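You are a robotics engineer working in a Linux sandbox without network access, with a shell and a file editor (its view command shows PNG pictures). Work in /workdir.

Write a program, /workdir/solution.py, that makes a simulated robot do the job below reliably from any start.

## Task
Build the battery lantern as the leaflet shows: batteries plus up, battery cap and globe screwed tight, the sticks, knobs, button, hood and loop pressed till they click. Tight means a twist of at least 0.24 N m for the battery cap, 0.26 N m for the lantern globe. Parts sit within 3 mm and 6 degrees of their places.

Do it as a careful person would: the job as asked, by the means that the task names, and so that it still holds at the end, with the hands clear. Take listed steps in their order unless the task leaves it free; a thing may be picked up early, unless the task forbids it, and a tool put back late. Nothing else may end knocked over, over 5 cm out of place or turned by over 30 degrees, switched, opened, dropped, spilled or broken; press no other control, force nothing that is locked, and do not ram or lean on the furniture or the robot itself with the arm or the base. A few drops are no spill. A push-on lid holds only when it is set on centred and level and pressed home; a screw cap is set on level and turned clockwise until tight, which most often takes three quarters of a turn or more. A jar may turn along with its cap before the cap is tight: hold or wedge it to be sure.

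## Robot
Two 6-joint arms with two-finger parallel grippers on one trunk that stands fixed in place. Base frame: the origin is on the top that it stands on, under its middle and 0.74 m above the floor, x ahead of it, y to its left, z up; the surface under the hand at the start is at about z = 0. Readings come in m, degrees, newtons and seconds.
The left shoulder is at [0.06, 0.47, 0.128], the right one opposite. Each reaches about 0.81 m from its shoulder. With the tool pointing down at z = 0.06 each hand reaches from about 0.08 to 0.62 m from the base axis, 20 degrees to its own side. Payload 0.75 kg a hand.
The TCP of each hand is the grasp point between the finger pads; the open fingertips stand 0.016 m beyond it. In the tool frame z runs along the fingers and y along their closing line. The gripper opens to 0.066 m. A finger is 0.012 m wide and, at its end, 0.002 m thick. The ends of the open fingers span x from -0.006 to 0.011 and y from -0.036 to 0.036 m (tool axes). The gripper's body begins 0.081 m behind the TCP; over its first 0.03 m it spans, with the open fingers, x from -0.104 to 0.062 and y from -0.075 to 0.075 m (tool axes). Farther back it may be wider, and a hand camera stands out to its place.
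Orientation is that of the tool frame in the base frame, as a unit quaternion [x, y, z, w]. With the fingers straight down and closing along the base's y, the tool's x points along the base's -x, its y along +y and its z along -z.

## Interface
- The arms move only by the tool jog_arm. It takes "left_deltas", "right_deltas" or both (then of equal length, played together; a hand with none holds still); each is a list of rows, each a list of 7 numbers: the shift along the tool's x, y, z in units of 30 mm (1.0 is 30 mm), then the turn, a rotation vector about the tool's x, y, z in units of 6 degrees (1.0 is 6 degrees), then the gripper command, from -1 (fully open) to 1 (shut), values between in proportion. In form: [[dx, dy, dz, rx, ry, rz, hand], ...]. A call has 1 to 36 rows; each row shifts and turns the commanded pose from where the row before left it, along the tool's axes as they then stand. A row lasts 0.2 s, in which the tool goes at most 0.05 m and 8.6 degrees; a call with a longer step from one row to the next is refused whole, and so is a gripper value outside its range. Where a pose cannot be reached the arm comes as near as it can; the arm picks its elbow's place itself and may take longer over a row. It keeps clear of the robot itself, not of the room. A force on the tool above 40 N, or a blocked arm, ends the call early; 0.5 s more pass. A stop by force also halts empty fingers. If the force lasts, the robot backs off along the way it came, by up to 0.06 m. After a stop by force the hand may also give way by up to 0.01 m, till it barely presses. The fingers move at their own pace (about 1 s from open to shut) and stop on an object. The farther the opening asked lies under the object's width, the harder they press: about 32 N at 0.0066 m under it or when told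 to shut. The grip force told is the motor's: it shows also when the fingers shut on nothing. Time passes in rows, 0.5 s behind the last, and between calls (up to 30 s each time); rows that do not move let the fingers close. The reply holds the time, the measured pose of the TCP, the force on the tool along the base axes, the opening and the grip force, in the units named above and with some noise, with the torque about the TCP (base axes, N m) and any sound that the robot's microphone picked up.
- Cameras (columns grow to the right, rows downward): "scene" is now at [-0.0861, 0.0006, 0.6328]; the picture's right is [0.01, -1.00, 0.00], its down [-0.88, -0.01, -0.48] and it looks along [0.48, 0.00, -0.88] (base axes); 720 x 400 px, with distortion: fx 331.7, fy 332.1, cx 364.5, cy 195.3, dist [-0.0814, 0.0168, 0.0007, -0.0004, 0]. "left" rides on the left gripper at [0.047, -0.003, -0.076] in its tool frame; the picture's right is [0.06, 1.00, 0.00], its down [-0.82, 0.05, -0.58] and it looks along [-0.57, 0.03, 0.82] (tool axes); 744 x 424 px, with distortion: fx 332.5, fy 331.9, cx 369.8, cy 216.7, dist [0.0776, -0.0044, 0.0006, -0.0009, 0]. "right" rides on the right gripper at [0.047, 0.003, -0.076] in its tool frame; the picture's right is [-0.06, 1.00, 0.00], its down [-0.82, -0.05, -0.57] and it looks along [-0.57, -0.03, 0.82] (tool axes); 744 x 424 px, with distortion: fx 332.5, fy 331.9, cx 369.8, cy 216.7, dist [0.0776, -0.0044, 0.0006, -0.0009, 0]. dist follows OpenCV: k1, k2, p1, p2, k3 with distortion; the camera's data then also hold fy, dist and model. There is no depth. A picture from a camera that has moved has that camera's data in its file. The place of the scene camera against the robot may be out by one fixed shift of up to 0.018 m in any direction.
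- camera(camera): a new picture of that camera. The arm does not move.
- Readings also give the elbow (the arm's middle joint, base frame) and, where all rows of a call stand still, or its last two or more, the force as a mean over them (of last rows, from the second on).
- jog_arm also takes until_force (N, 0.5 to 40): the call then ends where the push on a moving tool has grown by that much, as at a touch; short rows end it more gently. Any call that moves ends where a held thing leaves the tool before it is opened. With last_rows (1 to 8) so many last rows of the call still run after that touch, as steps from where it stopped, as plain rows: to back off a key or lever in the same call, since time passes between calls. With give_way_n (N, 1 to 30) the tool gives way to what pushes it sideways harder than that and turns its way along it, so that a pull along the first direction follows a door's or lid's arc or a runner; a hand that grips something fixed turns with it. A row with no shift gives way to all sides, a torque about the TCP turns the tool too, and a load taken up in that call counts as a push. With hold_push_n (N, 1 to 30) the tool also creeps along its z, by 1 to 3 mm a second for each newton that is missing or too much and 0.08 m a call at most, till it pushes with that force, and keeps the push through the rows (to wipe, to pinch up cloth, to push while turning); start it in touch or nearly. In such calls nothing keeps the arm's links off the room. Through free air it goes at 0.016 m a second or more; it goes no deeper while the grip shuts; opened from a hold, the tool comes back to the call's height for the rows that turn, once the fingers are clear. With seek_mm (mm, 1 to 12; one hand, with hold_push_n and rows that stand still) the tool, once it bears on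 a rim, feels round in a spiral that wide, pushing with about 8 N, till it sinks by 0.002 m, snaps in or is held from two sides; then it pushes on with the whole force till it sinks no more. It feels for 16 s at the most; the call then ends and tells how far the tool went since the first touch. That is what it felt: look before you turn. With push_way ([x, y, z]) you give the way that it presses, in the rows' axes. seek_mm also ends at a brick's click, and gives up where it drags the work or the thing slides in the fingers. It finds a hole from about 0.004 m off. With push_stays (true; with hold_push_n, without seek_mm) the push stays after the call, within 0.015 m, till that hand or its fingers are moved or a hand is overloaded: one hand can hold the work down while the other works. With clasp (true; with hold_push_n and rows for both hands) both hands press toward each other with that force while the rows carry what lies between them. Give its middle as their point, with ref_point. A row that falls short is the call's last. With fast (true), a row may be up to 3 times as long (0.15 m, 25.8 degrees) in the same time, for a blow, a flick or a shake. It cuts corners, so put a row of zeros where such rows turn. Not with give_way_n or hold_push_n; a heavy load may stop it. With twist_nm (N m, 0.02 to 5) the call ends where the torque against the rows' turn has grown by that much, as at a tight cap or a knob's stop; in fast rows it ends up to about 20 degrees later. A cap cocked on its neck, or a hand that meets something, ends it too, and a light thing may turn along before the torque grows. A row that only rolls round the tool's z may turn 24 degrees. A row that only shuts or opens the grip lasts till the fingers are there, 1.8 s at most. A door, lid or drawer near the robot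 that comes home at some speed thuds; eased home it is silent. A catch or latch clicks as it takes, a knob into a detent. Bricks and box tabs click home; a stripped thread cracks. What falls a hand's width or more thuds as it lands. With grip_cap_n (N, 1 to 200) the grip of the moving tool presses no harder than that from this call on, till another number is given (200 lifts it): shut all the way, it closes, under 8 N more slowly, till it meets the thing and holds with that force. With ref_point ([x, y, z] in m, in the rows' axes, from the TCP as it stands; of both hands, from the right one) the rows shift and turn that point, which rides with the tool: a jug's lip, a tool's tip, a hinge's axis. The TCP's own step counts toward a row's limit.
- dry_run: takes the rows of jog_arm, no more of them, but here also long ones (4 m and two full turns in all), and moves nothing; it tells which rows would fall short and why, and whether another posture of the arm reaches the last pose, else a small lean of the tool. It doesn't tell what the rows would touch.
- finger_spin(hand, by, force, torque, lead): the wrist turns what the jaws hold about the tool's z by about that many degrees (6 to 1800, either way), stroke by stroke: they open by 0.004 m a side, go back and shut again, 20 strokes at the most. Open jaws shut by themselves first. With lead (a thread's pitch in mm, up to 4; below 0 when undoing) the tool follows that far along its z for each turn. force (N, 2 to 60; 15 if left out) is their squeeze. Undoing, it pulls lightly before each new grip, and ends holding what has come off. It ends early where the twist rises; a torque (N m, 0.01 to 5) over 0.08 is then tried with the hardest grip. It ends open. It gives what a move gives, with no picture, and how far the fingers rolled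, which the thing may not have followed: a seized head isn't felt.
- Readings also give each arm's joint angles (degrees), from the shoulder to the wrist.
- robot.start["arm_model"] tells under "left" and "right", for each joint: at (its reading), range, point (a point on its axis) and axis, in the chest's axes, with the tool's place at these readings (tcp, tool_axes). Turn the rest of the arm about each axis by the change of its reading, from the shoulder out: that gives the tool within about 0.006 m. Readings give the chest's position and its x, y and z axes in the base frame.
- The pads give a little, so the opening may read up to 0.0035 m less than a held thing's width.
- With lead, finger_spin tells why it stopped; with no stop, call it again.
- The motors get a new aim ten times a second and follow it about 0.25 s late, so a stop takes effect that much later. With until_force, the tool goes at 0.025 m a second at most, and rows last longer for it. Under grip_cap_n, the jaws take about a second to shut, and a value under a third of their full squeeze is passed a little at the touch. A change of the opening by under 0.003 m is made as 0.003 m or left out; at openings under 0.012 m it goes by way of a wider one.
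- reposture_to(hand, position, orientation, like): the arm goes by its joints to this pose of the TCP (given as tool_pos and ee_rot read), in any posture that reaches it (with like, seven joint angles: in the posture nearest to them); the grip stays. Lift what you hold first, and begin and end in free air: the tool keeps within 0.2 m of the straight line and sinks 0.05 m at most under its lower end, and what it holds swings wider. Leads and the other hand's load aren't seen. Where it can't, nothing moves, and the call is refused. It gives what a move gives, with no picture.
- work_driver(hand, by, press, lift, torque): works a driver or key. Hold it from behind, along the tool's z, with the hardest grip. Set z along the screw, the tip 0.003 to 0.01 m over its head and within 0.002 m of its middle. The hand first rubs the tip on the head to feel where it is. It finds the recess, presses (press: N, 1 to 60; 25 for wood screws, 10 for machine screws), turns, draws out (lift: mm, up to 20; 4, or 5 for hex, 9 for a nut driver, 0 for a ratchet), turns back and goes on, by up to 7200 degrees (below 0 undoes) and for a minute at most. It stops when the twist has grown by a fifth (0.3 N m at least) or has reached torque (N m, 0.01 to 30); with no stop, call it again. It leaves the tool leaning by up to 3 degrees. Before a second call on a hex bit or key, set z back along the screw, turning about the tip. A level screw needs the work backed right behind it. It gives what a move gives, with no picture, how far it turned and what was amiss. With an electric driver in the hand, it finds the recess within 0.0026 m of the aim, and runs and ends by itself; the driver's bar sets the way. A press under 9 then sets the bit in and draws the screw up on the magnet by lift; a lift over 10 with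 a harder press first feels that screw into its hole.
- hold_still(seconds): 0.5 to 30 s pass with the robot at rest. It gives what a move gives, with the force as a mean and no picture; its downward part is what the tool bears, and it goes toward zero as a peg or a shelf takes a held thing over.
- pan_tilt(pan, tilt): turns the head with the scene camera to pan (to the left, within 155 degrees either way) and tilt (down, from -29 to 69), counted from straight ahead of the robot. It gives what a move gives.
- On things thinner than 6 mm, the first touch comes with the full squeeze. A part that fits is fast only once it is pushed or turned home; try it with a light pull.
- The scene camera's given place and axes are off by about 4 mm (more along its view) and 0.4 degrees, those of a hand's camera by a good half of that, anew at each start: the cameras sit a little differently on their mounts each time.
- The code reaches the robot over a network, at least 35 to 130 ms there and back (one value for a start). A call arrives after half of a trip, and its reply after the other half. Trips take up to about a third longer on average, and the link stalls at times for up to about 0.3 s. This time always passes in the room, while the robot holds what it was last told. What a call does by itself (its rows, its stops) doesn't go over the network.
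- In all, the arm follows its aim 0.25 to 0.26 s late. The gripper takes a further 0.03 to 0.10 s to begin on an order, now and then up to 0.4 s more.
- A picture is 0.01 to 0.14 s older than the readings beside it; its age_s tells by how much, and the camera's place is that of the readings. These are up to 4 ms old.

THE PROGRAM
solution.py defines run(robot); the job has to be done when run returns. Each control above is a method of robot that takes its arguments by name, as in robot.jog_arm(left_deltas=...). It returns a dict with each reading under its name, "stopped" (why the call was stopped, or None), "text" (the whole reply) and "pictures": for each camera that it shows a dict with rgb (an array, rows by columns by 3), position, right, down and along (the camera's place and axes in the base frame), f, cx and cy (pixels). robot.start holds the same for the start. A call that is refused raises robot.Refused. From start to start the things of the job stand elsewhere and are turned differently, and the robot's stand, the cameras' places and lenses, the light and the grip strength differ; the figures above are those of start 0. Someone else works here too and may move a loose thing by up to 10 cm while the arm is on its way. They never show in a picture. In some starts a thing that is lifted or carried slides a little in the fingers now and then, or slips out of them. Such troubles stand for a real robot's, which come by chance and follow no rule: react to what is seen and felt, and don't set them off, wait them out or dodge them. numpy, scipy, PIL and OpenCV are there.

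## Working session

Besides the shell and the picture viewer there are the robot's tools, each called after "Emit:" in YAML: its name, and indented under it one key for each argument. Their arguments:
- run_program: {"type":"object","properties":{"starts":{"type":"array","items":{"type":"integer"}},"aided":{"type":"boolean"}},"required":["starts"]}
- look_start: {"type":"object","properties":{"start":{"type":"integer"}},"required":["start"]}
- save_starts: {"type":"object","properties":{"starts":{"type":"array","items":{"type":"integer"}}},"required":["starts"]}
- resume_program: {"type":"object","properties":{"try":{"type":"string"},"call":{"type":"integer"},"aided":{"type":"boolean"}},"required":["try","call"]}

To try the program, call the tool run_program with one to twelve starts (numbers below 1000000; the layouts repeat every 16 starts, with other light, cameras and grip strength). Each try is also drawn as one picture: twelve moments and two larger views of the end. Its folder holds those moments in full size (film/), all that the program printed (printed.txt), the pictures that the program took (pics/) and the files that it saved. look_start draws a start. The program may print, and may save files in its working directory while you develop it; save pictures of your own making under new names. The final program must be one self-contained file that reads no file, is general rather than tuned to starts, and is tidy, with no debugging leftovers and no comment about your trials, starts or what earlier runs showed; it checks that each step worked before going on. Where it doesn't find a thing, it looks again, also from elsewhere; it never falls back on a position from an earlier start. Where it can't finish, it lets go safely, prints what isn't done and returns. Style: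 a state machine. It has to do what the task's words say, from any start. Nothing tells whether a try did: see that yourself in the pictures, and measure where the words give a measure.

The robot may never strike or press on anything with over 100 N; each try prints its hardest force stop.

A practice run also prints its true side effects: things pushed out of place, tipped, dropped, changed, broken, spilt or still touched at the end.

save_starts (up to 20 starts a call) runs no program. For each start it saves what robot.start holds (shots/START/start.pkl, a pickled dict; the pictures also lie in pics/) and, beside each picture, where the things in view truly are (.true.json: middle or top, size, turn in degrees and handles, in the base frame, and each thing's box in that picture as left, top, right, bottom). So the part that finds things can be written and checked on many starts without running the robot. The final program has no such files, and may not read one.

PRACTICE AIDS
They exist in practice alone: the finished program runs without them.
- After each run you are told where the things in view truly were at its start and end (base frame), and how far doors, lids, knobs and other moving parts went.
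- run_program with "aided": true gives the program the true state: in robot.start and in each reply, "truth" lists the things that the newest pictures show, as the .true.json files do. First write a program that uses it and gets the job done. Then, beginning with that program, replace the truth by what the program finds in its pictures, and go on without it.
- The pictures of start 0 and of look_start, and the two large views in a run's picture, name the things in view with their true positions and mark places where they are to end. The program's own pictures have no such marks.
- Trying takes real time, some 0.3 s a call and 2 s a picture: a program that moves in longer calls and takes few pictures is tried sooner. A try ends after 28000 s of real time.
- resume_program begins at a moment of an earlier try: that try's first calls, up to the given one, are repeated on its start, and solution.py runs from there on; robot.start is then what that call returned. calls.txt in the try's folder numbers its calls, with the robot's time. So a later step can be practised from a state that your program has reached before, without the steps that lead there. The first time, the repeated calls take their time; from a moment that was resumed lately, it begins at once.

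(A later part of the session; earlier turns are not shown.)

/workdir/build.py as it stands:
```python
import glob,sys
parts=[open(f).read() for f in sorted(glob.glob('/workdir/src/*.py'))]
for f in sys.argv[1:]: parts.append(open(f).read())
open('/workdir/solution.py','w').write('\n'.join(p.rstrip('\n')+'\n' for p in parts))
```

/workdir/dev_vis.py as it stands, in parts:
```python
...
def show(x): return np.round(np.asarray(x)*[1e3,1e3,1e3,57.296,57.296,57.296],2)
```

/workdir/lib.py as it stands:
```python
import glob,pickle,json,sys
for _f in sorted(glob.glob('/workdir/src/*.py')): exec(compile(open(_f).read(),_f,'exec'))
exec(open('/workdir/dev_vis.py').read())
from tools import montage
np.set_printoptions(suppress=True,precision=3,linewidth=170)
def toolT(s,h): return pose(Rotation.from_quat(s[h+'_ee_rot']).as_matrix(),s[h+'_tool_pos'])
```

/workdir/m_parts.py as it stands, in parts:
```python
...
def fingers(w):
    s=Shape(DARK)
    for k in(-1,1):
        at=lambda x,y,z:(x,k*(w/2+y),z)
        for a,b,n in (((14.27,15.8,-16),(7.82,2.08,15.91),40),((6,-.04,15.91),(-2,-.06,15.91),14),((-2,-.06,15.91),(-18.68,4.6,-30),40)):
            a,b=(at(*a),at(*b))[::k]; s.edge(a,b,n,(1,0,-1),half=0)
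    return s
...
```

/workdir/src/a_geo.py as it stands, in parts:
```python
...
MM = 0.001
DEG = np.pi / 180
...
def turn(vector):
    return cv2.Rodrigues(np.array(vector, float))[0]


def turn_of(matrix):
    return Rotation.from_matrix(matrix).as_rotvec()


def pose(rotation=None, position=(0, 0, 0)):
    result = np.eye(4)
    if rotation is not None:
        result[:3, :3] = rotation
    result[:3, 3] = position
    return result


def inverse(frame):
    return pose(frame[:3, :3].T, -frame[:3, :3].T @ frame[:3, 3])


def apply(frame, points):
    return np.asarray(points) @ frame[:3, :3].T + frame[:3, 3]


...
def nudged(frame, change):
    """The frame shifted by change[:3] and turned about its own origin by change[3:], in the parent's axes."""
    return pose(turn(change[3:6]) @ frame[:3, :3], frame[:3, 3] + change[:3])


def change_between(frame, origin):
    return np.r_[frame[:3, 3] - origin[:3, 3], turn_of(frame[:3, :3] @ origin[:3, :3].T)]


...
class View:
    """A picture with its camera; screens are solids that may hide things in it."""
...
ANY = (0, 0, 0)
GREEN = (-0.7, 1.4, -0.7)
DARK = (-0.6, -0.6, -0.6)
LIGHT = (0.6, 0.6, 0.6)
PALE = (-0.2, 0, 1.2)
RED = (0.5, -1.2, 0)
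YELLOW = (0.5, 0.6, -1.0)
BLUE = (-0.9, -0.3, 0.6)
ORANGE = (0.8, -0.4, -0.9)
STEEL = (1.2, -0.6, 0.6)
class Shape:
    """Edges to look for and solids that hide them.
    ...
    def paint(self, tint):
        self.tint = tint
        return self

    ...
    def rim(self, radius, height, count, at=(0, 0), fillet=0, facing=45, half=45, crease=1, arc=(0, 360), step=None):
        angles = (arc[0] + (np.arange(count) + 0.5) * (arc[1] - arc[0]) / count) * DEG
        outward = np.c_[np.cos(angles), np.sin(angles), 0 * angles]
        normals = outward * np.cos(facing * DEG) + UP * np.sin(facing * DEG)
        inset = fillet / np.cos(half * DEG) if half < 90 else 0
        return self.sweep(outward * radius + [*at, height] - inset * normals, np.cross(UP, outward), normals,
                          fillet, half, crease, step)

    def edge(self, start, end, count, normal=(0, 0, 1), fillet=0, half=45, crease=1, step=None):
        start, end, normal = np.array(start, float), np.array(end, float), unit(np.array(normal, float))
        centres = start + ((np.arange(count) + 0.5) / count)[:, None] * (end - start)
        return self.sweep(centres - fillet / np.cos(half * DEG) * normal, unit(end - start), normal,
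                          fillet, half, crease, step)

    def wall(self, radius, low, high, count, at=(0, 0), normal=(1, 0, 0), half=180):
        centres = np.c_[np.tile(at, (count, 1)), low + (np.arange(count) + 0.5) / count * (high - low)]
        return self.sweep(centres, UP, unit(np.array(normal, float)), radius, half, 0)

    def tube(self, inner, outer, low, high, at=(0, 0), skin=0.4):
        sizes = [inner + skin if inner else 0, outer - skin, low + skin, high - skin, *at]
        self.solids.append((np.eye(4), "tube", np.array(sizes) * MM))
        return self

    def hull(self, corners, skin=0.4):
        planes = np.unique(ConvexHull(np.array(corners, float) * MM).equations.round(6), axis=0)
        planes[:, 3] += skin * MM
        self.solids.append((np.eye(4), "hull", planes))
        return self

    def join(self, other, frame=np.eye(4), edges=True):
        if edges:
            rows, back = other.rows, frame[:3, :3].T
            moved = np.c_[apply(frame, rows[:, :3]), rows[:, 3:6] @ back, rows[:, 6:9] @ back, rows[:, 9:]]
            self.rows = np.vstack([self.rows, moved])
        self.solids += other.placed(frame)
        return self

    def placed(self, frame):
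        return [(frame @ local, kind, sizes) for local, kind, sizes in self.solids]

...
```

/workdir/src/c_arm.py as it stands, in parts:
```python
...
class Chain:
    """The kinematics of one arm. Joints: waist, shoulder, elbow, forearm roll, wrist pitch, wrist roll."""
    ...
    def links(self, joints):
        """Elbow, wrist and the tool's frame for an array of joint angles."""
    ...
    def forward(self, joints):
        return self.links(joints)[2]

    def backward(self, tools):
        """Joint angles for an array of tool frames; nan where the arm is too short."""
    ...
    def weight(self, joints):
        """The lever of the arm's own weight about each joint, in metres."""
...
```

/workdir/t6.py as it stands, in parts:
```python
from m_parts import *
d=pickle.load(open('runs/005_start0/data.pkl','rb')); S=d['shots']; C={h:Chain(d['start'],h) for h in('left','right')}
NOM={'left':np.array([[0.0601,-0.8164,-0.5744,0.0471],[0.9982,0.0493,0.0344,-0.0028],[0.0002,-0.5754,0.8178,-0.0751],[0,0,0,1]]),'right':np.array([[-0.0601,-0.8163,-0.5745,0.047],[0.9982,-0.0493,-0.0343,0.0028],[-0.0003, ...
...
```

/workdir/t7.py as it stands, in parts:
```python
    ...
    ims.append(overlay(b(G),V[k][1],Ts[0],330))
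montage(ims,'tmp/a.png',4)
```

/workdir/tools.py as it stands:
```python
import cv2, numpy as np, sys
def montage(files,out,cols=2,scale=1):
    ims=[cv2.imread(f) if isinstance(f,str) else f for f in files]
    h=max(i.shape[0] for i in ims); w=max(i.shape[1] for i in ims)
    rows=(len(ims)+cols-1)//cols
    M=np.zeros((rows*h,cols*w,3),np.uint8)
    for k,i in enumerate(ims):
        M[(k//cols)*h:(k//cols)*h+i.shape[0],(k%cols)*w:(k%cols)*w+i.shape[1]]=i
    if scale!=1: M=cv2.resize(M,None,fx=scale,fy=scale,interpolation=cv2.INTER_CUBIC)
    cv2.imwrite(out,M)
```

Emit:
run_program:
  starts: [4]

```text
start 4: the program ran to its end; ended at 94 s after 121 calls; force stops 0; side effects: none; picture: runs/008_start4/film.png
truly, at the start (base frame, m): battery middle [0.425, 0.004, 0.025], turned 154.0 degrees; battery middle [0.214, 0.175, 0.025], turned 141.0 degrees; battery middle [0.107, 0.301, 0.025], turned -54.0 degrees; seal ring middle [0.167, -0.038, 0.004], turned -1.0 degrees; reflector cap middle [0.087, -0.092, 0.01], turned -16.0 degrees; battery cap middle [0.471, -0.248, 0.023], turned 72.0 degrees; led stick middle [0.407, 0.368, 0.044], turned -90.0 degrees; led stick middle [0.407, 0.32, 0.044], turned -90.0 degrees; led stick middle [0.407, 0.272, 0.044], turned -90.0 degrees; lantern globe middle [0.33, -0.24, 0.028], turned -153.0 degrees; lantern hood middle [0.091, -0.31, 0.019], turned -141.0 degrees; carry loop middle [0.503, 0.296, 0.006], turned 135.0 degrees; black knob middle [0.263, 0.235, 0.008], turned 108.0 degrees; red button middle [0.444, 0.18, 0.008], turned 175.0 degrees; white knob middle [0.429, 0.114, 0.008], turned 143.0 degrees; lantern foot middle [0.315, 0.07, 0.03], turned -90.0 degrees
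truly, at the end (base frame, m): battery middle [0.425, 0.004, 0.025], turned 154.0 degrees; battery middle [0.214, 0.175, 0.025], turned 141.0 degrees; battery middle [0.107, 0.301, 0.025], turned -54.0 degrees; seal ring middle [0.167, -0.038, 0.004], turned -1.0 degrees; reflector cap middle [0.087, -0.092, 0.01], turned -16.0 degrees; battery cap middle [0.471, -0.248, 0.023], turned 72.0 degrees; led stick middle [0.407, 0.368, 0.044], turned -90.0 degrees; led stick middle [0.407, 0.32, 0.044], turned -90.0 degrees; led stick middle [0.407, 0.272, 0.044], turned -90.0 degrees; lantern globe middle [0.33, -0.24, 0.028], turned -153.0 degrees; lantern hood middle [0.091, -0.31, 0.019], turned -141.0 degrees; carry loop middle [0.503, 0.296, 0.006], turned 135.0 degrees; black knob middle [0.263, 0.235, 0.008], turned 108.0 degrees; red button middle [0.444, 0.18, 0.008], turned 175.0 degrees; white knob middle [0.429, 0.114, 0.008], turned 143.0 degrees; lantern foot middle [0.315, 0.07, 0.03], turned -90.0 degrees
```

```bash
cd /workdir; cat > t10.py <<'E'
from lib import *
log=pickle.load(open('runs/008_start4/data.pkl','rb'))
aim=np.array([l[2] for l in log]); q=np.array([l[3] for l in log]); q0=aim[0]
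W,H=700,130; im=np.full((H*6,W,3),255,np.uint8)
for j in range(6):
    a=(aim[:,j]-q0[j])/DEG; b=(q[:,j]-q0[j])/DEG; lo=min(a.min(),b.min())-.1; hi=max(a.max(),b.max())+.1
    for y,c in((a,(200,0,0)),(b,(0,0,220))):
        pts=np.c_[np.arange(len(y))*5.5+10,H*j+H-(y-lo)/(hi-lo)*H].astype(np.int32); cv2.polylines(im,[pts],False,c,1,cv2.LINE_AA)
    cv2.putText(im,f'{j} {hi-lo:.1f}',(5,H*j+14),0,.45,(0,0,0))
cv2.imwrite('tmp/a.png',im)
print((q[:8]-q0)/DEG)
E
python t10.py
```

```text
[[-0.149 -0.455 -0.659 -0.134  0.459  0.431]
 [-0.146 -0.443 -0.352 -0.134  0.14   0.435]
 [-0.146 -0.438 -0.322 -0.133  0.105  0.324]
 [-0.143 -0.464 -0.24  -0.133  0.049  0.328]
 [-0.123 -0.481 -0.155 -0.133 -0.019  0.347]
 [-0.13  -0.497 -0.109 -0.133 -0.049  0.341]
 [-0.151 -0.437 -0.17  -0.055  0.037  0.31 ]
 [-0.135 -0.426 -0.151 -0.055  0.007  0.326]]
```

View /workdir/tmp/a.png

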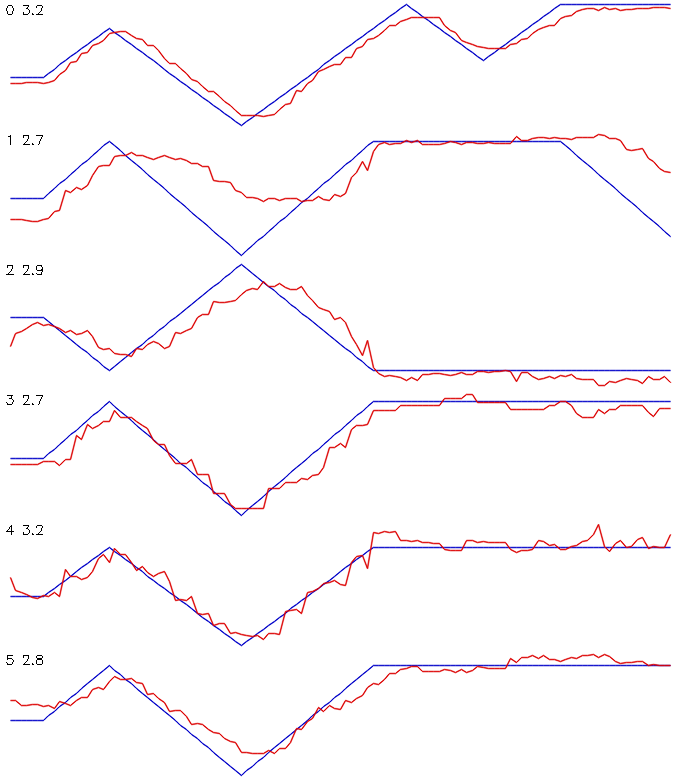

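```bash
cd /workdir; cat > t10.py <<'E'
from lib import *
log=pickle.load(open('runs/008_start4/data.pkl','rb'))
aim=np.array([l[2] for l in log]); q=np.array([l[3] for l in log]); q0=aim[0]; ja=np.array([l[4] for l in log])[:,[0,1,3,4,5,6]]
C=Chain(pickle.load(open('shots/4/start.pkl','rb')),'right')
for i in list(range(0,8))+list(range(62,72))+list(range(100,121)):
    print(i,((q[i]-q0)/DEG).round(2),ja[i],change_between(C.forward(q[i]),C.forward(aim[i]))[:3].round(4)*1e3)
E
python t10.py
```

```text
0 [-0.15 -0.45 -0.66 -0.13  0.46  0.43] [57.1 29.6 66.6 -0.1 83.2 27.7] [ 2.1 -0.   7.4]
1 [-0.15 -0.44 -0.35 -0.13  0.14  0.44] [57.1 29.6 66.9 -0.1 82.9 27.6] [ 2.  -0.1  5.7]
2 [-0.15 -0.44 -0.32 -0.13  0.11  0.32] [57.1 29.6 66.9 -0.1 82.9 27.6] [ 2.  -0.1  5.5]
3 [-0.14 -0.46 -0.24 -0.13  0.05  0.33] [57.1 29.6 66.9 -0.1 82.9 27.6] [ 1.9 -0.2  5.3]
4 [-0.12 -0.48 -0.15 -0.13 -0.02  0.35] [57.1 29.6 67.  -0.1 82.9 27.6] [ 1.7 -0.2  5. ]
5 [-0.13 -0.5  -0.11 -0.13 -0.05  0.34] [57.1 29.6 67.  -0.1 82.9 27.6] [ 1.7 -0.3  4.9]
6 [-0.15 -0.44 -0.17 -0.06  0.04  0.31] [57.1 29.6 67.  -0.1 82.8 27.6] [ 1.6 -0.3  4.7]
7 [-0.14 -0.43 -0.15 -0.06  0.01  0.33] [57.1 29.7 67.  -0.1 82.8 27.6] [ 2.5 -0.9  4.9]
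62 [ 0.48  0.43 -0.43  0.62  0.83  0.39] [57.7 30.5 66.8  0.7 83.6 27.6] [ 2.  -3.1  1.3]
63 [ 0.7   0.54 -0.6   0.7   0.97  0.48] [57.9 30.6 66.7  0.7 83.6 27.7] [ 1.3 -2.5  1.5]
64 [ 0.75  0.77 -0.86  0.7   1.01  0.54] [58.  30.7 66.6  0.7 83.6 27.8] [ 2.5 -2.2  1.3]
65 [ 0.93  0.58 -0.52  0.71  0.7   0.71] [58.2 30.7 66.5  0.7 83.6 28. ] [ 2.  -2.3  1.5]
66 [ 0.94  0.99 -1.13  1.01  1.55  0.81] [58.2 31.  66.2  1.  84.2 28. ] [ 1.7 -2.7  1.5]
67 [ 1.02  1.13 -1.26  1.01  1.55  0.78] [58.3 31.2 66.   1.  84.2 28. ] [ 2.1 -2.4  1. ]
68 [ 1.14  1.16 -1.34  1.02  1.59  0.9 ] [58.4 31.2 66.   1.  84.2 28.1] [ 2.1 -2.1  1.1]
69 [ 1.27  1.14 -1.31  1.02  1.57  1.02] [58.5 31.2 66.   1.  84.3 28.3] [ 1.8 -2.1  1.1]
70 [ 1.27  1.16 -1.34  1.02  1.59  1.03] [58.5 31.2 65.9  1.  84.3 28.3] [ 2.6 -2.4  1.1]
71 [ 1.36  1.16 -1.36  1.11  1.36  1.11] [58.6 31.2 65.9  1.1 84.  28.4] [ 2.8 -1.6  1.2]
100 [ 1.45  1.25 -1.32  1.2   1.15  1.29] [58.7 31.3 65.9  1.2 84.  28.6] [ 3.  -1.   0.2]
101 [ 1.49  1.25 -1.32  1.2   1.15  1.33] [58.8 31.3 65.9  1.2 84.  28.6] [ 2.7 -0.8 -0.7]
102 [ 1.52  1.23 -1.29  1.12  1.22  1.38] [58.8 31.3 65.9  1.2 84.  28.6] [ 2.5 -1.2 -1.6]
103 [ 1.61  1.28 -1.37  0.95  1.25  1.35] [58.9 31.3 65.9  1.  84.  28.6] [ 2.4 -0.9 -2.4]
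104 [ 1.67  1.28 -1.4   0.87  1.35  1.41] [58.9 31.3 65.8  1.  84.1 28.6] [ 2.1 -1.  -3.2]
105 [ 1.68  1.27 -1.39  0.87  1.36  1.42] [58.9 31.3 65.8  1.  84.1 28.6] [ 1.9 -1.  -4. ]
106 [ 1.7   1.27 -1.4   0.87  1.52  1.44] [58.9 31.3 65.8  1.  84.3 28.6] [ 1.5 -1.4 -4.8]
107 [ 1.64  1.34 -1.54  1.03  1.77  1.37] [58.9 31.3 65.8  1.  84.4 28.6] [ 1.3 -1.6 -5.5]
108 [ 1.71  1.31 -1.53  0.96  1.21  1.44] [58.9 31.3 65.8  1.1 83.9 28.5] [ 2.   0.2 -6.3]
109 [ 1.67  1.25 -1.44  1.04  1.1   1.39] [58.9 31.3 65.8  1.1 83.8 28.5] [ 2.   0.2 -7.1]
110 [ 1.68  1.26 -1.48  1.04  1.29  1.29] [58.9 31.3 65.8  1.1 84.  28.4] [ 1.7 -0.2 -7.8]
111 [ 1.65  1.22 -1.43  1.12  1.37  1.25] [58.9 31.3 65.8  1.1 84.1 28.4] [ 1.5 -0.6 -8.6]
112 [ 1.66  1.03 -1.38  1.12  1.19  1.27] [58.9 31.1 65.8  1.1 83.9 28.4] [ 1.6 -0.1 -8.1]
113 [ 1.67  1.01 -1.41  1.12  1.23  1.28] [58.9 31.1 65.8  1.1 83.9 28.4] [ 1.5 -0.1 -8.7]
114 [ 1.68  1.03 -1.43  1.12  1.4   1.29] [58.9 31.1 65.8  1.1 84.1 28.4] [ 1.2 -0.5 -9.5]
115 [ 1.69  1.04 -1.49  1.12  1.45  1.29] [58.9 31.  65.8  1.1 84.1 28.4] [  1.2  -0.4 -10.2]
116 [ 1.68  0.84 -1.35  0.96  1.18  1.19] [59.  31.  65.8  1.  84.  28.4] [  1.9  -0.4 -10.1]
117 [ 1.71  0.78 -1.41  0.88  1.21  1.23] [59.  30.9 65.8  1.  84.  28.5] [  2.   -0.3 -10.1]
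118 [ 1.71  0.62 -1.4   1.05  1.21  1.21] [59.  30.7 65.8  1.  84.  28.5] [ 1.5 -0.  -9.6]
119 [ 1.71  0.56 -1.34  1.05  1.21  1.21] [59.  30.7 65.8  1.  84.  28.5] [  1.4  -0.2 -10.3]
120 [ 1.68  0.54 -1.46  1.05  1.51  1.19] [59.  30.6 65.8  1.  84.2 28.5] [  1.3  -0.8 -10.4]
```

```bash
cd /workdir
python - <<'E'
import pickle,numpy as np
s=pickle.load(open('/workdir/shots/4/start.pkl','rb'))
print(s['arm_model']['right']['range']); print(s.keys())
E
cat > t11.py <<'E'
from lib import *
ims=[cv2.imread(f'shots/{s}/pics/000_scene.png') for s in (2,6,9,12,13,14)]
montage(ims,'tmp/a.png',2)
E
python t11.py
```

```text
[[-175.0, 175.0], [-104.0, 70.0], [0.0, 0.0], [2.0, 178.0], [-175.0, 175.0], [-105.0, 126.0], [-175.0, 175.0]]
dict_keys(['stopped', 'text', 't', 'left_tool_pos', 'left_ee_rot', 'left_force', 'left_torque', 'left_width', 'left_finger_force', 'left_joint angles', 'left_elbow', 'right_tool_pos', 'right_ee_rot', 'right_force', 'right_torque', 'right_width', 'right_finger_force', 'right_joint angles', 'right_elbow', 'chest position', 'chest axes', 'head pan, tilt', 'pictures', 'arm_model'])
```

View /workdir/tmp/a.png

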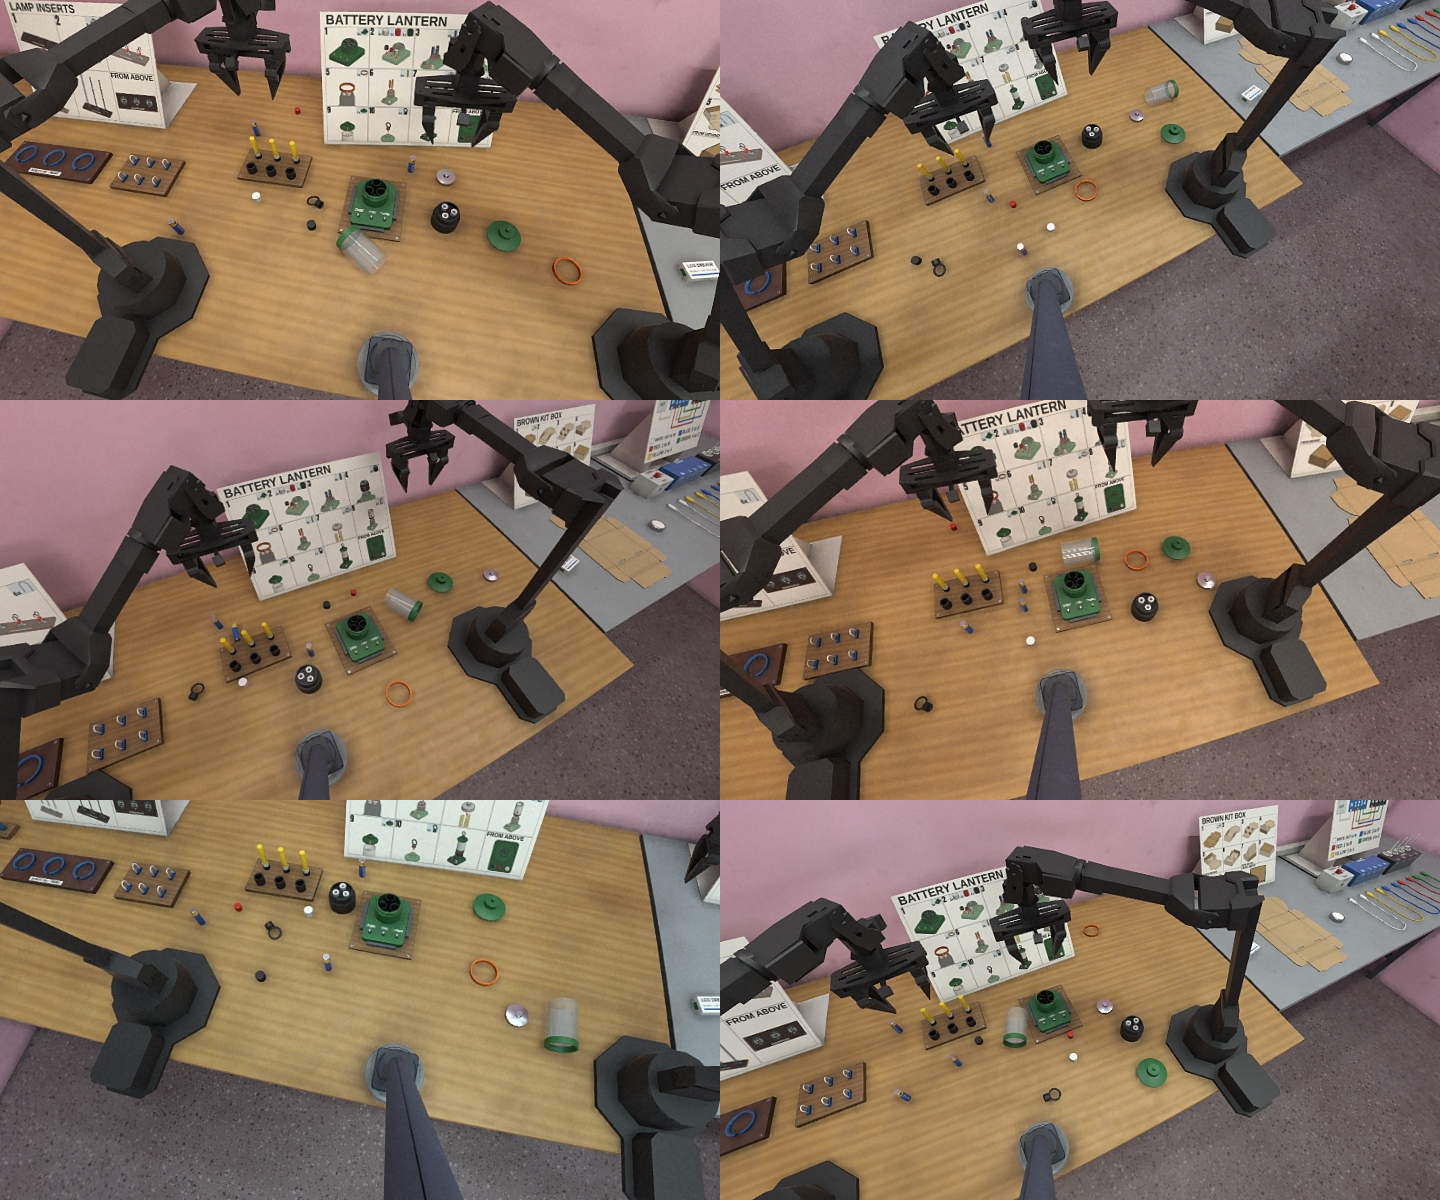

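```bash
cd /workdir; cat > src/b_models.py <<'E'

# ---------------------------------------------------------------- the hand and the parts

NECK = np.array([16.1, 0])
PINS = {"black knob": (-40.1, 28.2), "red button": (-40.1, 0), "white knob": (-40.1, -28.2)}
THIRDS = np.array([[np.cos(angle), np.sin(angle)] for angle in np.array([0, 120, 240]) * DEG])
TUBES = NECK + 15 * THIRDS
SOCKETS = 12.5 * THIRDS
PAD_MIDDLE = 2.7

# Sections of one finger in the tool's frame: z, least and greatest x, inner and outer y from the fingertip's face.
FINGER = np.array([[16, -2, 7.8, 0, 2.1], [6, -5.6, 11.4, 1, 7], [-8, -10.7, 16.4, 2.4, 13],
                   [-30, -18.7, 24.3, 4.6, 22], [-48, -29, 31, 4.6, 28], [-68, -26, 26, 4.6, 28]])
PALM = np.array([(x, y, z) for x in (-28, 0, 24) for y in range(-76, 77, 19) for z in (-68, -100)]
                + [(x, y, z) for x, z in ((36, -76), (48, -69), (60, -82)) for y in (-8, 8)]
                + [(x, y, z) for x, z in ((-45, -108), (-68, -92), (-90, -82), (-111, -122), (-83, -140)) for y in (-22, 0, 22)]
                + [(x, y, z) for x in (-35, 35) for y in (-40, 40) for z in (-140, -190, -235)])


def finger_corners(width, sections=FINGER):
    return [[(x, side * (width / 2 + y), z) for z, *sizes in sections for x in sizes[:2] for y in sizes[2:]]
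            for side in (-1, 1)]


def hand_points(width):
    """Points on the hand's skin for an opening, in metres."""
    sections = np.vstack([FINGER, (FINGER[1:] + FINGER[:-1]) / 2])
    return np.vstack([*finger_corners(width / MM, sections), PALM]) * MM


def finger_shape(width):
    shape = Shape(DARK)
    for side in (-1, 1):
        for *ends, count in (((14.27, 15.8, -16), (7.82, 2.08, 15.91), 40), ((6, -0.04, 15.91), (-2, -0.06, 15.91), 14),
                             ((-2, -0.06, 15.91), (-18.68, 4.6, -30), 40)):
            start, end = [(x, side * (width / 2 + y), z) for x, y, z in ends][::side]
            shape.edge(start, end, count, (1, 0, -1), half=0)
    return shape


def finger_screens(width, tool):
    shape = Shape()
    for corners in finger_corners(width / MM, FINGER[[0, 2, 3]]) + finger_corners(width / MM, FINGER[3:]):
        shape.hull(corners, -0.7)
    return shape.placed(tool)


def foot_shape(bare=True):
    """The foot on its board; bare while the battery tubes still show."""
    shape, long, wide, corner, top = Shape(GREEN), 56, 44, 11.7, 19.3
    for side in (-1, 1):
        shape.edge([side * long, -side * (wide - corner), top], [side * long, side * (wide - corner), top], 24, (side, 0, 1), 1, crease=0)
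        shape.edge([side * (long - corner), side * wide, top], [-side * (long - corner), side * wide, top], 30, (0, side, 1), 1, crease=0)
    for quarter, (a, b) in enumerate([(1, 1), (-1, 1), (-1, -1), (1, -1)]):
        at, arc = (a * (long - corner), b * (wide - corner)), (90 * quarter, 90 * quarter + 90)
        shape.paint(GREEN).rim(corner, top, 6, at, 1, crease=0, arc=arc).wall(corner, 7, top - 1, 3, at, (a, b, 0), 45)
        shape.rim(corner, 6, 6, at, facing=-45, arc=arc).paint(PALE).rim(3.24, 6.37, 20, (a * 69.1, b * 59.1))
    shape.hull([(a * (long - u), b * (wide - v), z) for a in (-1, 1) for b in (-1, 1) for z in (6, top - 0.5) for u, v in ((0.5, 7), (7, 0.5))])
    shape.paint(GREEN).wall(29.1, top, 36, 8, NECK).tube(23, 29.1, 0, 36, NECK).tube(23, 25, 0, 54, NECK)
    for at in PINS.values():
        shape.paint(STEEL).rim(2.67, 28.5, 12, at, 0.4).tube(0, 2.67, 0, 28.5, at)
    if bare:
        shape.paint(GREEN).rim(23, 54, 60, NECK, facing=135, step=DARK)
        for at in TUBES:
            shape.paint(LIGHT).rim(9.75, 53.4, 20, at).rim(8.55, 53.4, 20, at, facing=135, step=DARK).tube(8.55, 9.75, 0, 53.4, at)
    return shape


def knob_shape(tint, radius):
    return (Shape(tint).rim(radius, 14.8, 40, fillet=1.2, crease=0.3, step=LIGHT).rim(radius, 0, 40, facing=-45, fillet=0.3)
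            .wall(radius, 1, 13, 8).tube(0, radius, 0, 14.4))


def battery_shape():
    return (Shape(BLUE).rim(6.9, 0, 24, facing=-45, fillet=0.5).wall(6.9, 1, 35, 20).rim(6.9, 36, 24, facing=0, half=0, step=YELLOW)
            .paint(ANY).wall(6.9, 37, 48, 5).paint((-0.5, -0.4, 1.2)).rim(6.9, 49, 24, fillet=0.6, crease=0.5).tube(0, 6.9, 0, 49))


def stick_shape():
    return (Shape(YELLOW).rim(5.87, 66, 24, fillet=1.5, crease=0).wall(5.87, 18, 64, 24).rim(5.87, 16.9, 20, facing=0, half=0)
            .tube(0, 5.87, 16.9, 65.4).paint(PALE).wall(6.8, 8.7, 16.9, 4).rim(6.8, 8.7, 24, facing=-45).tube(0, 6.8, 8.7, 16.9))


def ring_shape():
    return (Shape(ORANGE).rim(29, 8, 60, fillet=0.5, crease=0.3, step=LIGHT).rim(29, 0, 60, facing=-45, fillet=0.5).wall(29, 1, 7, 3)
            .rim(25, 8, 60, facing=135, fillet=0.5, crease=0.3, step=DARK).rim(25, 0, 60, facing=-135, fillet=0.5).tube(25, 29, 0, 8))


def reflector_shape():
    return (Shape((-0.5, -0.2, 1.2)).rim(22, 9.5, 60, facing=35, half=35).paint(ANY).rim(6.05, 20, 20, fillet=0.6)
            .wall(6.05, 14, 19, 3).rim(22, 0, 40, facing=-45).tube(0, 22, 0, 9.5).tube(0, 6.05, 0, 19.7))


def cap_shape():
    shape = (Shape(DARK).rim(29, 0, 60, facing=-45, fillet=0.5).wall(29, 1, 27.5, 10).rim(29, 28.5, 60, fillet=0.5, crease=0.3, step=LIGHT)
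             .rim(24, 44.5, 60, fillet=0.5, crease=0.3, step=LIGHT).rim(22, 44.5, 60, facing=135, crease=0.5, step=DARK)
             .tube(0, 29, 0, 28.5).tube(22, 24, 0, 44.5).tube(0, 24, 0, 35.5))
    for at in SOCKETS:
        shape.paint(LIGHT).rim(6.64, 44.6, 24, at).rim(4, 44.6, 16, at, facing=135, step=DARK).tube(0, 6.64, 0, 44.6, at)
    return shape


def hood_shape():
    return (Shape(GREEN).rim(35.6, 9.9, 80, facing=35, half=35, crease=0.2, step=LIGHT).rim(35.6, 7, 80, facing=-45)
            .rim(14.8, 29, 40, fillet=0.6, step=LIGHT).rim(14.8, 18, 40, facing=35, half=0, step=DARK)
            .paint(DARK).wall(14.8, 18, 28, 4).wall(3.85, 29, 36, 3).rim(3.85, 29, 14, half=0)
            .paint(ANY).rim(3.85, 37, 16, fillet=0.6, step=LIGHT).tube(0, 35.6, 7, 9.9).tube(0, 14.8, 0, 29).tube(0, 3.85, 0, 37))


def globe_shape():
    return (Shape(GREEN).rim(28, 0, 60, facing=-45, crease=0).wall(28, 1, 10, 5).rim(28, 11, 60, crease=0).rim(25.5, 0, 60, facing=-135, crease=0)
            .rim(26.5, 11, 60, half=0, step=(0.7, -1.4, 0.7)).tube(25.5, 28, 0, 11).paint(PALE).wall(26.5, 13, 87, 24).rim(26.5, 88, 60))


def loop_shape():
    bow = Shape(DARK).rim(13.1, 0, 48, fillet=2.1, half=180, crease=0).tube(11, 15.2, -1.3, 1.3)
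    return (Shape(DARK).rim(8.8, 0, 30, facing=-45, fillet=0.4, crease=0).wall(8.8, 1, 11.7, 8).rim(8.8, 12.7, 30, fillet=0.6, crease=0)
            .tube(0, 8.8, 0, 12.7).join(bow, pose(turn([np.pi / 2, 0, 0]), [0, 0, 25.2 * MM])))


class Kind:
    """A kind of part, upright with its origin at the bottom. Its profile lists radius, bottom and top of its sections;
    the fingers take it where it is `width` wide, with their ends `level` over its bottom."""

    def __init__(self, name, shape, profile, width, level):
        self.name, self.shape, self.profile = name, shape, np.array(profile) * MM
        self.width, self.level = width * MM, level * MM
        self.radius, self.height = self.profile[:, 0].max(), self.profile[:, 2].max()
        angles = np.arange(12) * 30 * DEG
        self.points = np.array([(radius * np.cos(angle), radius * np.sin(angle), z)
                                for radius, *ends in self.profile for z in ends for angle in angles])


KINDS = {kind.name: kind for kind in (
    Kind("black knob", knob_shape(DARK, 9.55), [(9.55, 0, 15)], 19, 5),
    Kind("red button", knob_shape(RED, 7.35), [(7.35, 0, 15)], 14.7, 5),
    Kind("white knob", knob_shape(PALE, 9.55), [(9.55, 0, 15)], 19, 5),
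    Kind("battery", battery_shape(), [(7, 0, 50)], 14, 39),
    Kind("battery cap", cap_shape(), [(29, 0, 28.5), (24, 28.5, 44.6)], 58, 14),
    Kind("seal ring", ring_shape(), [(29, 0, 8)], 58, 2.5),
    Kind("led stick", stick_shape(), [(4, 0, 8.7), (6.8, 8.7, 17), (5.9, 17, 66)], 11.8, 44),
    Kind("reflector cap", reflector_shape(), [(22, 0, 9.5), (6, 9.5, 20)], 44, 3),
    Kind("globe", globe_shape(), [(28, 0, 11), (26.5, 11, 88)], 53, 60),
    Kind("hood", hood_shape(), [(26, 0, 7), (35.6, 7, 10), (25, 10, 14), (14.8, 14, 29), (3.9, 29, 37)], 29.6, 20),
    Kind("carry loop", loop_shape(), [(8.8, 0, 12.7), (15.2, 20, 30), (8, 30, 40.5)], 17.6, 4))}
E
cat > src/d_motion.py <<'E'

class Link:
    """The robot's controls, with the newest readings and the number of clicks heard."""

    def __init__(self, robot):
        self.robot, self.state, self.clicks = robot, robot.start, 0

    def call(self, control, **arguments):
        self.state = getattr(self.robot, control)(**arguments)
        return self.state

    def view(self, camera):
        return View(self.robot.camera(camera=camera)["pictures"][camera])


class Arm:
    """One arm with soft joints. Joint angles are as read; tool frames are the true ones, as far as the flaws are known.

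    The flaws are an offset for each joint and the sag of shoulder, elbow and wrist under the arm's weight.
    """

    PLAY = np.array([0.22, 0.65, 0.45, 0.15, 0.15, 0.3]) * DEG
    DROOP = np.array([0, 0.4, -0.2, 0, 0.1, 0]) * DEG
    FINE = np.array([0.05, 0.12, 0.12, 0.1, 0.1, 0.3]) * DEG

    def __init__(self, link, side):
        self.link, self.side = link, side
        self.chain = Chain(link.state, side)
        self.flaws = np.zeros(9)
        self.given_mount = inverse(self.read_tool) @ View(link.state["pictures"][side]).frame
        self.mount = self.given_mount
        self.grip = 1 - self.width / 0.033
        self.forget()

    def read(self, name):
        return np.array(self.link.state[f"{self.side}_{name}"], float)

    @property
    def width(self):
        return min(float(self.read("width")), 0.066)

    @property
    def read_tool(self):
        return pose(Rotation.from_quat(self.read("ee_rot")).as_matrix(), self.read("tool_pos"))

    @property
    def joints(self):
        return self.chain.backward(self.read_tool)

    @property
    def tool(self):
        return self.tool_at(self.joints)

    def bend(self, joints, flaws):
        return flaws[:6] + self.chain.weight(joints) * np.r_[0, flaws[6:9], flaws[8], 0]

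    def tool_at(self, joints, flaws=None):
        return self.chain.forward(joints + self.bend(joints, self.flaws if flaws is None else flaws))

    def joints_for(self, tools):
        joints = self.chain.backward(tools)
        return joints - self.bend(joints - self.flaws[:6], self.flaws)

    def look(self):
        """A picture of the hand's camera, placed by the calibrated arm and screened by its fingers."""
        view = self.link.view(self.side)
        view.joints = self.chain.backward(view.frame @ inverse(self.given_mount))
        view.tool = self.tool_at(view.joints)
        view.frame, view.screens = view.tool @ self.mount, finger_screens(self.width, view.tool)
        return view

    def forget(self):
        """Takes the command to be where the arm is."""
        self.aim, self.droop = self.joints, self.DROOP.copy()

    def jog(self, rows, **options):
        return self.link.call("jog_arm", **{f"{self.side}_deltas": rows}, **options)["stopped"]

    def rows(self, aims, pace):
        """The rows that lead the command through the given joint angles."""
        passed = [self.aim]
        for aim in aims:
            frames = self.chain.forward(np.linspace(passed[-1], aim, 9))
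            steps = np.array([change_between(after, before) for before, after in zip(frames, frames[1:])])
            count = 8 * (np.linalg.norm(steps.reshape(8, 2, 3), axis=2) / [0.047, 8.2 * DEG]).max() / pace
            passed += list(np.linspace(passed[-1], aim, max(1, int(np.ceil(count))) + 1)[1:])
        frames = self.chain.forward(np.array(passed))
        steps = [inverse(before) @ after for before, after in zip(frames, frames[1:])]
        return [[*(step[:3, 3] / 0.03).tolist(), *(turn_of(step[:3, :3]) / (6 * DEG)).tolist(), self.grip] for step in steps]

    def send(self, aims, pace=1.0, **options):
        """Leads the command through joint angles; returns why the robot stopped, if it did."""
        rows = self.rows(aims, pace)
        for first in range(0, len(rows), 36):
            stopped = self.jog(rows[first:first + 36], **options)
            if stopped:
                self.forget()
                return stopped
        self.aim = aims[-1]
        return None

    def follow(self, path, pace=1.0, learn=0.7):
        """Goes through joint angles in free air, leading each joint by its play, and rests in the middle of the play."""
        goal, aims, ways = self.joints, [], np.zeros(6)
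        for joints in path:
            moving = abs(joints - goal) > self.FINE
            ways, goal = np.where(moving, np.sign(joints - goal), ways), np.where(moving, joints, goal)
            aims.append(goal + ways * self.PLAY - self.droop)
        stopped = self.send(aims + [aims[-1], goal - self.droop], pace)
        if not stopped:
            self.droop += learn * (self.joints - goal)
        return stopped

    def line(self, goal, step=0.015):
        """Joint angles along the straight way to a tool frame."""
        here = self.tool
        change = change_between(goal, here)
        count = int(np.linalg.norm(change[:3]) / step + np.linalg.norm(change[3:]) / 0.15) + 1
        return self.joints_for(np.array([nudged(here, change * (index + 1) / count) for index in range(count)]))

    def slide(self, goal, pace=0.5):
        return self.follow(self.line(goal), pace)

    def settle(self, goal, across=0.8 * MM, along=1.5 * MM, point=(0, 0, 0.012), tries=6):
        """Corrects the tool's place until a point of the tool is near enough to where it should be."""
        for _ in range(tries):
            miss = apply(self.tool, point) - apply(goal, point)
            if np.linalg.norm(miss[:2]) < across and abs(miss[2]) < along:
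                return True
            self.follow([self.joints_for(goal)])
        return False

    def open_to(self, width):
        self.grip = float(np.clip(1 - width / 0.033, -1, 1))
        self.jog([[0] * 6 + [self.grip]])

E
cat > src/e_space.py <<'E'

# ---------------------------------------------------------------- free space

class Block:
    """An obstacle: a box with rounded upright edges, or a cylinder."""

    def __init__(self, frame, radius, low, high, half=(0, 0)):
        self.back, self.radius, self.low, self.high, self.half = inverse(frame), radius, low, high, np.array(half)
        self.middle = apply(frame, [0, 0, (low + high) / 2])
        self.extent = np.hypot(np.hypot(*half) + radius, (high - low) / 2)

    def distance(self, points):
        local = apply(self.back, points)
        flat = np.linalg.norm(np.maximum(abs(local[..., :2]) - self.half, 0), axis=-1) - self.radius
        tall = np.maximum(self.low - local[..., 2], local[..., 2] - self.high)
        return np.where((flat > 0) & (tall > 0), np.hypot(flat, tall), np.maximum(flat, tall))


def blocks_of(kind, frame):
    return [Block(frame, *section) for section in kind.profile]


def carried(tools, points):
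    """Points of the tool's frame for an array of tool frames."""
    return np.einsum("...ij,kj->...ki", tools[..., :3, :3], points) + tools[..., None, :3, 3]


def clearance(points, blocks, far=0.04):
    """The least distance from each set of points to the blocks, up to `far`."""
    flat = points.reshape(-1, 3)
    least = np.full(len(flat), far)
    for block in blocks:
        near = np.flatnonzero(((flat - block.middle) ** 2).sum(1) < (block.extent + far) ** 2)
        least[near] = np.minimum(least[near], block.distance(flat[near]))
    return least.reshape(points.shape[:-1]).min(-1)


def comfortable(arm, joints):
    """Which postures are well within the joints' ranges and away from the stretched elbow and the straight wrist."""
    low, high = arm.chain.limits.T + np.array([[8], [-8]]) * DEG
    low[[2, 3, 4]], high[3] = (arm.chain.crook + 22 * DEG, -130 * DEG, 14 * DEG), 130 * DEG
    return ((joints > low) & (joints < high)).all(-1)


def room(arm, joints, points, blocks):
    """The clearance of the hand's points and of the forearm from the blocks and the table, for an array of postures."""
    elbow, wrist, tools = arm.chain.links(joints + arm.flaws[:6])
    forearm = wrist[:, None] + np.linspace(0, 0.6, 4)[:, None] * (elbow - wrist)[:, None]
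    skin = carried(tools, points)
    return np.minimum.reduce([clearance(skin, blocks), skin[..., 2].min(-1), clearance(forearm, blocks, 0.08) - 0.04])


def raised(arm, joints, height):
    """The posture with the tool at least at a height, and drawn in as far as that takes."""
    tool = arm.chain.forward(joints)
    tool[2, 3] = max(tool[2, 3], height)
    wrist = tool[:3, 3] - arm.chain.hand * tool[:3, 2] - arm.chain.shoulder
    radius = np.linalg.norm(wrist[:2])
    tool[:2, 3] += wrist[:2] / radius * (np.clip(radius, 0.22, np.sqrt(max(0.575 ** 2 - wrist[2] ** 2, 0.05))) - radius)
    return arm.chain.backward(tool)


def route(arm, goal, points, blocks, margin=0.025):
    """Joint angles that lead to the goal with room all the way, or else the roomiest way found; and its shortfall."""
    start = arm.joints
    ways = [[]] + [[raised(arm, start, height), raised(arm, goal, height)] for height in (0.1, 0.14, 0.18, 0.23, 0.29)]
    chance = np.random.default_rng(0)
    for _ in range(60):
        first, last = (raised(arm, joints, chance.uniform(0.1, 0.3)) for joints in (start, goal))
        ways.append([first, (first + last) / 2 + chance.normal(0, [0.3, 0.3, 0.3, 0.1, 0.3, 0.3]), last])
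    ends = room(arm, np.array([start, goal]), points, blocks) - 1.5 * MM
    best = None, np.inf
    for vias in ways:
        if not vias or comfortable(arm, np.array(vias)).all():
            corners = [start, *vias, goal]
            dense = np.vstack([np.linspace(a, b, int(abs(b - a) @ [30, 30, 20, 12, 12, 6]) + 2) for a, b in zip(corners, corners[1:])])
            places = arm.chain.forward(dense)[:, :3, 3]
            wanted = (ends + 0.25 * np.linalg.norm(places[:, None] - places[[0, -1]], axis=2)).min(1).clip(None, margin)
            shortfall = (wanted - room(arm, dense, points, blocks)).max()
            if shortfall < best[1]:
                best = corners[1:], shortfall
            if shortfall <= 0:
                break
    return best
E
python - <<'E'
import os; os.chdir('/workdir')
exec(open('lib.py').read())
d=pickle.load(open('runs/005_start0/data.pkl','rb'))
for s in range(4):
  st=pickle.load(open(f'shots/{s}/start.pkl','rb'))
  for h in('left','right'):
    m=inverse(toolT(st,h))@View(st['pictures'][h]).frame; print(h,m[:3,3]*1e3,turn_of(m[:3,:3])/DEG)
for h in ('left','right'):
    ms=[inverse(toolT(s['state'],h))@View(s['pic']).frame for s in d['shots'] if s['cam']==h]
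    e=np.array([show(change_between(m,ms[0])) for m in ms]); print(h,ms[0][:3,3]*1e3,turn_of(ms[0][:3,:3])/DEG,e.mean(0),e.std(0))
print({k:v for k,v in d['shots'][0]['pic'].items() if k!='rgb'}); print({k:v for k,v in d['shots'][0]['state'].items() if 'right' in k})
E
```

```text
left [ 47.492  -2.475 -75.183] [-28.203 -26.406  83.674]
right [ 46.65    2.533 -76.517] [-26.975 -28.4    90.338]
left [ 46.845  -2.579 -75.187] [-27.993 -26.487  83.679]
right [ 47.347   2.846 -76.6  ] [-26.72  -28.524  90.283]
left [ 46.85   -2.58  -75.191] [-28.145 -26.361  83.564]
right [ 47.464   2.238 -76.9  ] [-26.903 -28.51   90.152]
left [ 47.143  -2.927 -75.211] [-28.034 -26.551  83.667]
right [ 46.806   2.988 -77.008] [-26.885 -28.514  90.323]
left [ 47.383  -2.836 -75.187] [-28.112 -26.418  83.667] [-0.074 -0.029  0.116  0.012 -0.002  0.05 ] [0.23  0.149 0.213 0.066 0.061 0.056]
right [ 47.337   2.706 -76.467] [-26.981 -28.522  90.352] [-0.362 -0.104 -0.046  0.086  0.012 -0.068] [0.288 0.172 0.232 0.069 0.076 0.064]
{'position': array([ 0.261, -0.027,  0.174]), 'right': array([0.06 , 0.998, 0.01 ]), 'down': array([ 0.813, -0.055,  0.58 ]), 'along': array([ 0.58 , -0.026, -0.814]), 'f': 332.5, 'cx': 369.8, 'cy': 216.7, 'fy': 331.9, 'dist': array([ 0.078, -0.004,  0.001, -0.001,  0.   ]), 'model': 'radial', 'age_s': 0.048}
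{'right_tool_pos': [0.3087, -0.0288, 0.0977], 'right_ee_rot': [-0.001, 1.0, 0.004, 0.003], 'right_force': [0.6, 0.2, 1.0], 'right_torque': [-0.03, 0.01, 0.04], 'right_width': 0.066, 'right_finger_force': 0.0, 'right_joint angles': [60.6, 31.9, 0.0, 68.4, -0.1, 79.1, 60.5], 'right_elbow': [0.1629, -0.288, 0.3511], "right joints allow a turn about the tool's z of": [110.0, -230.0]}
```

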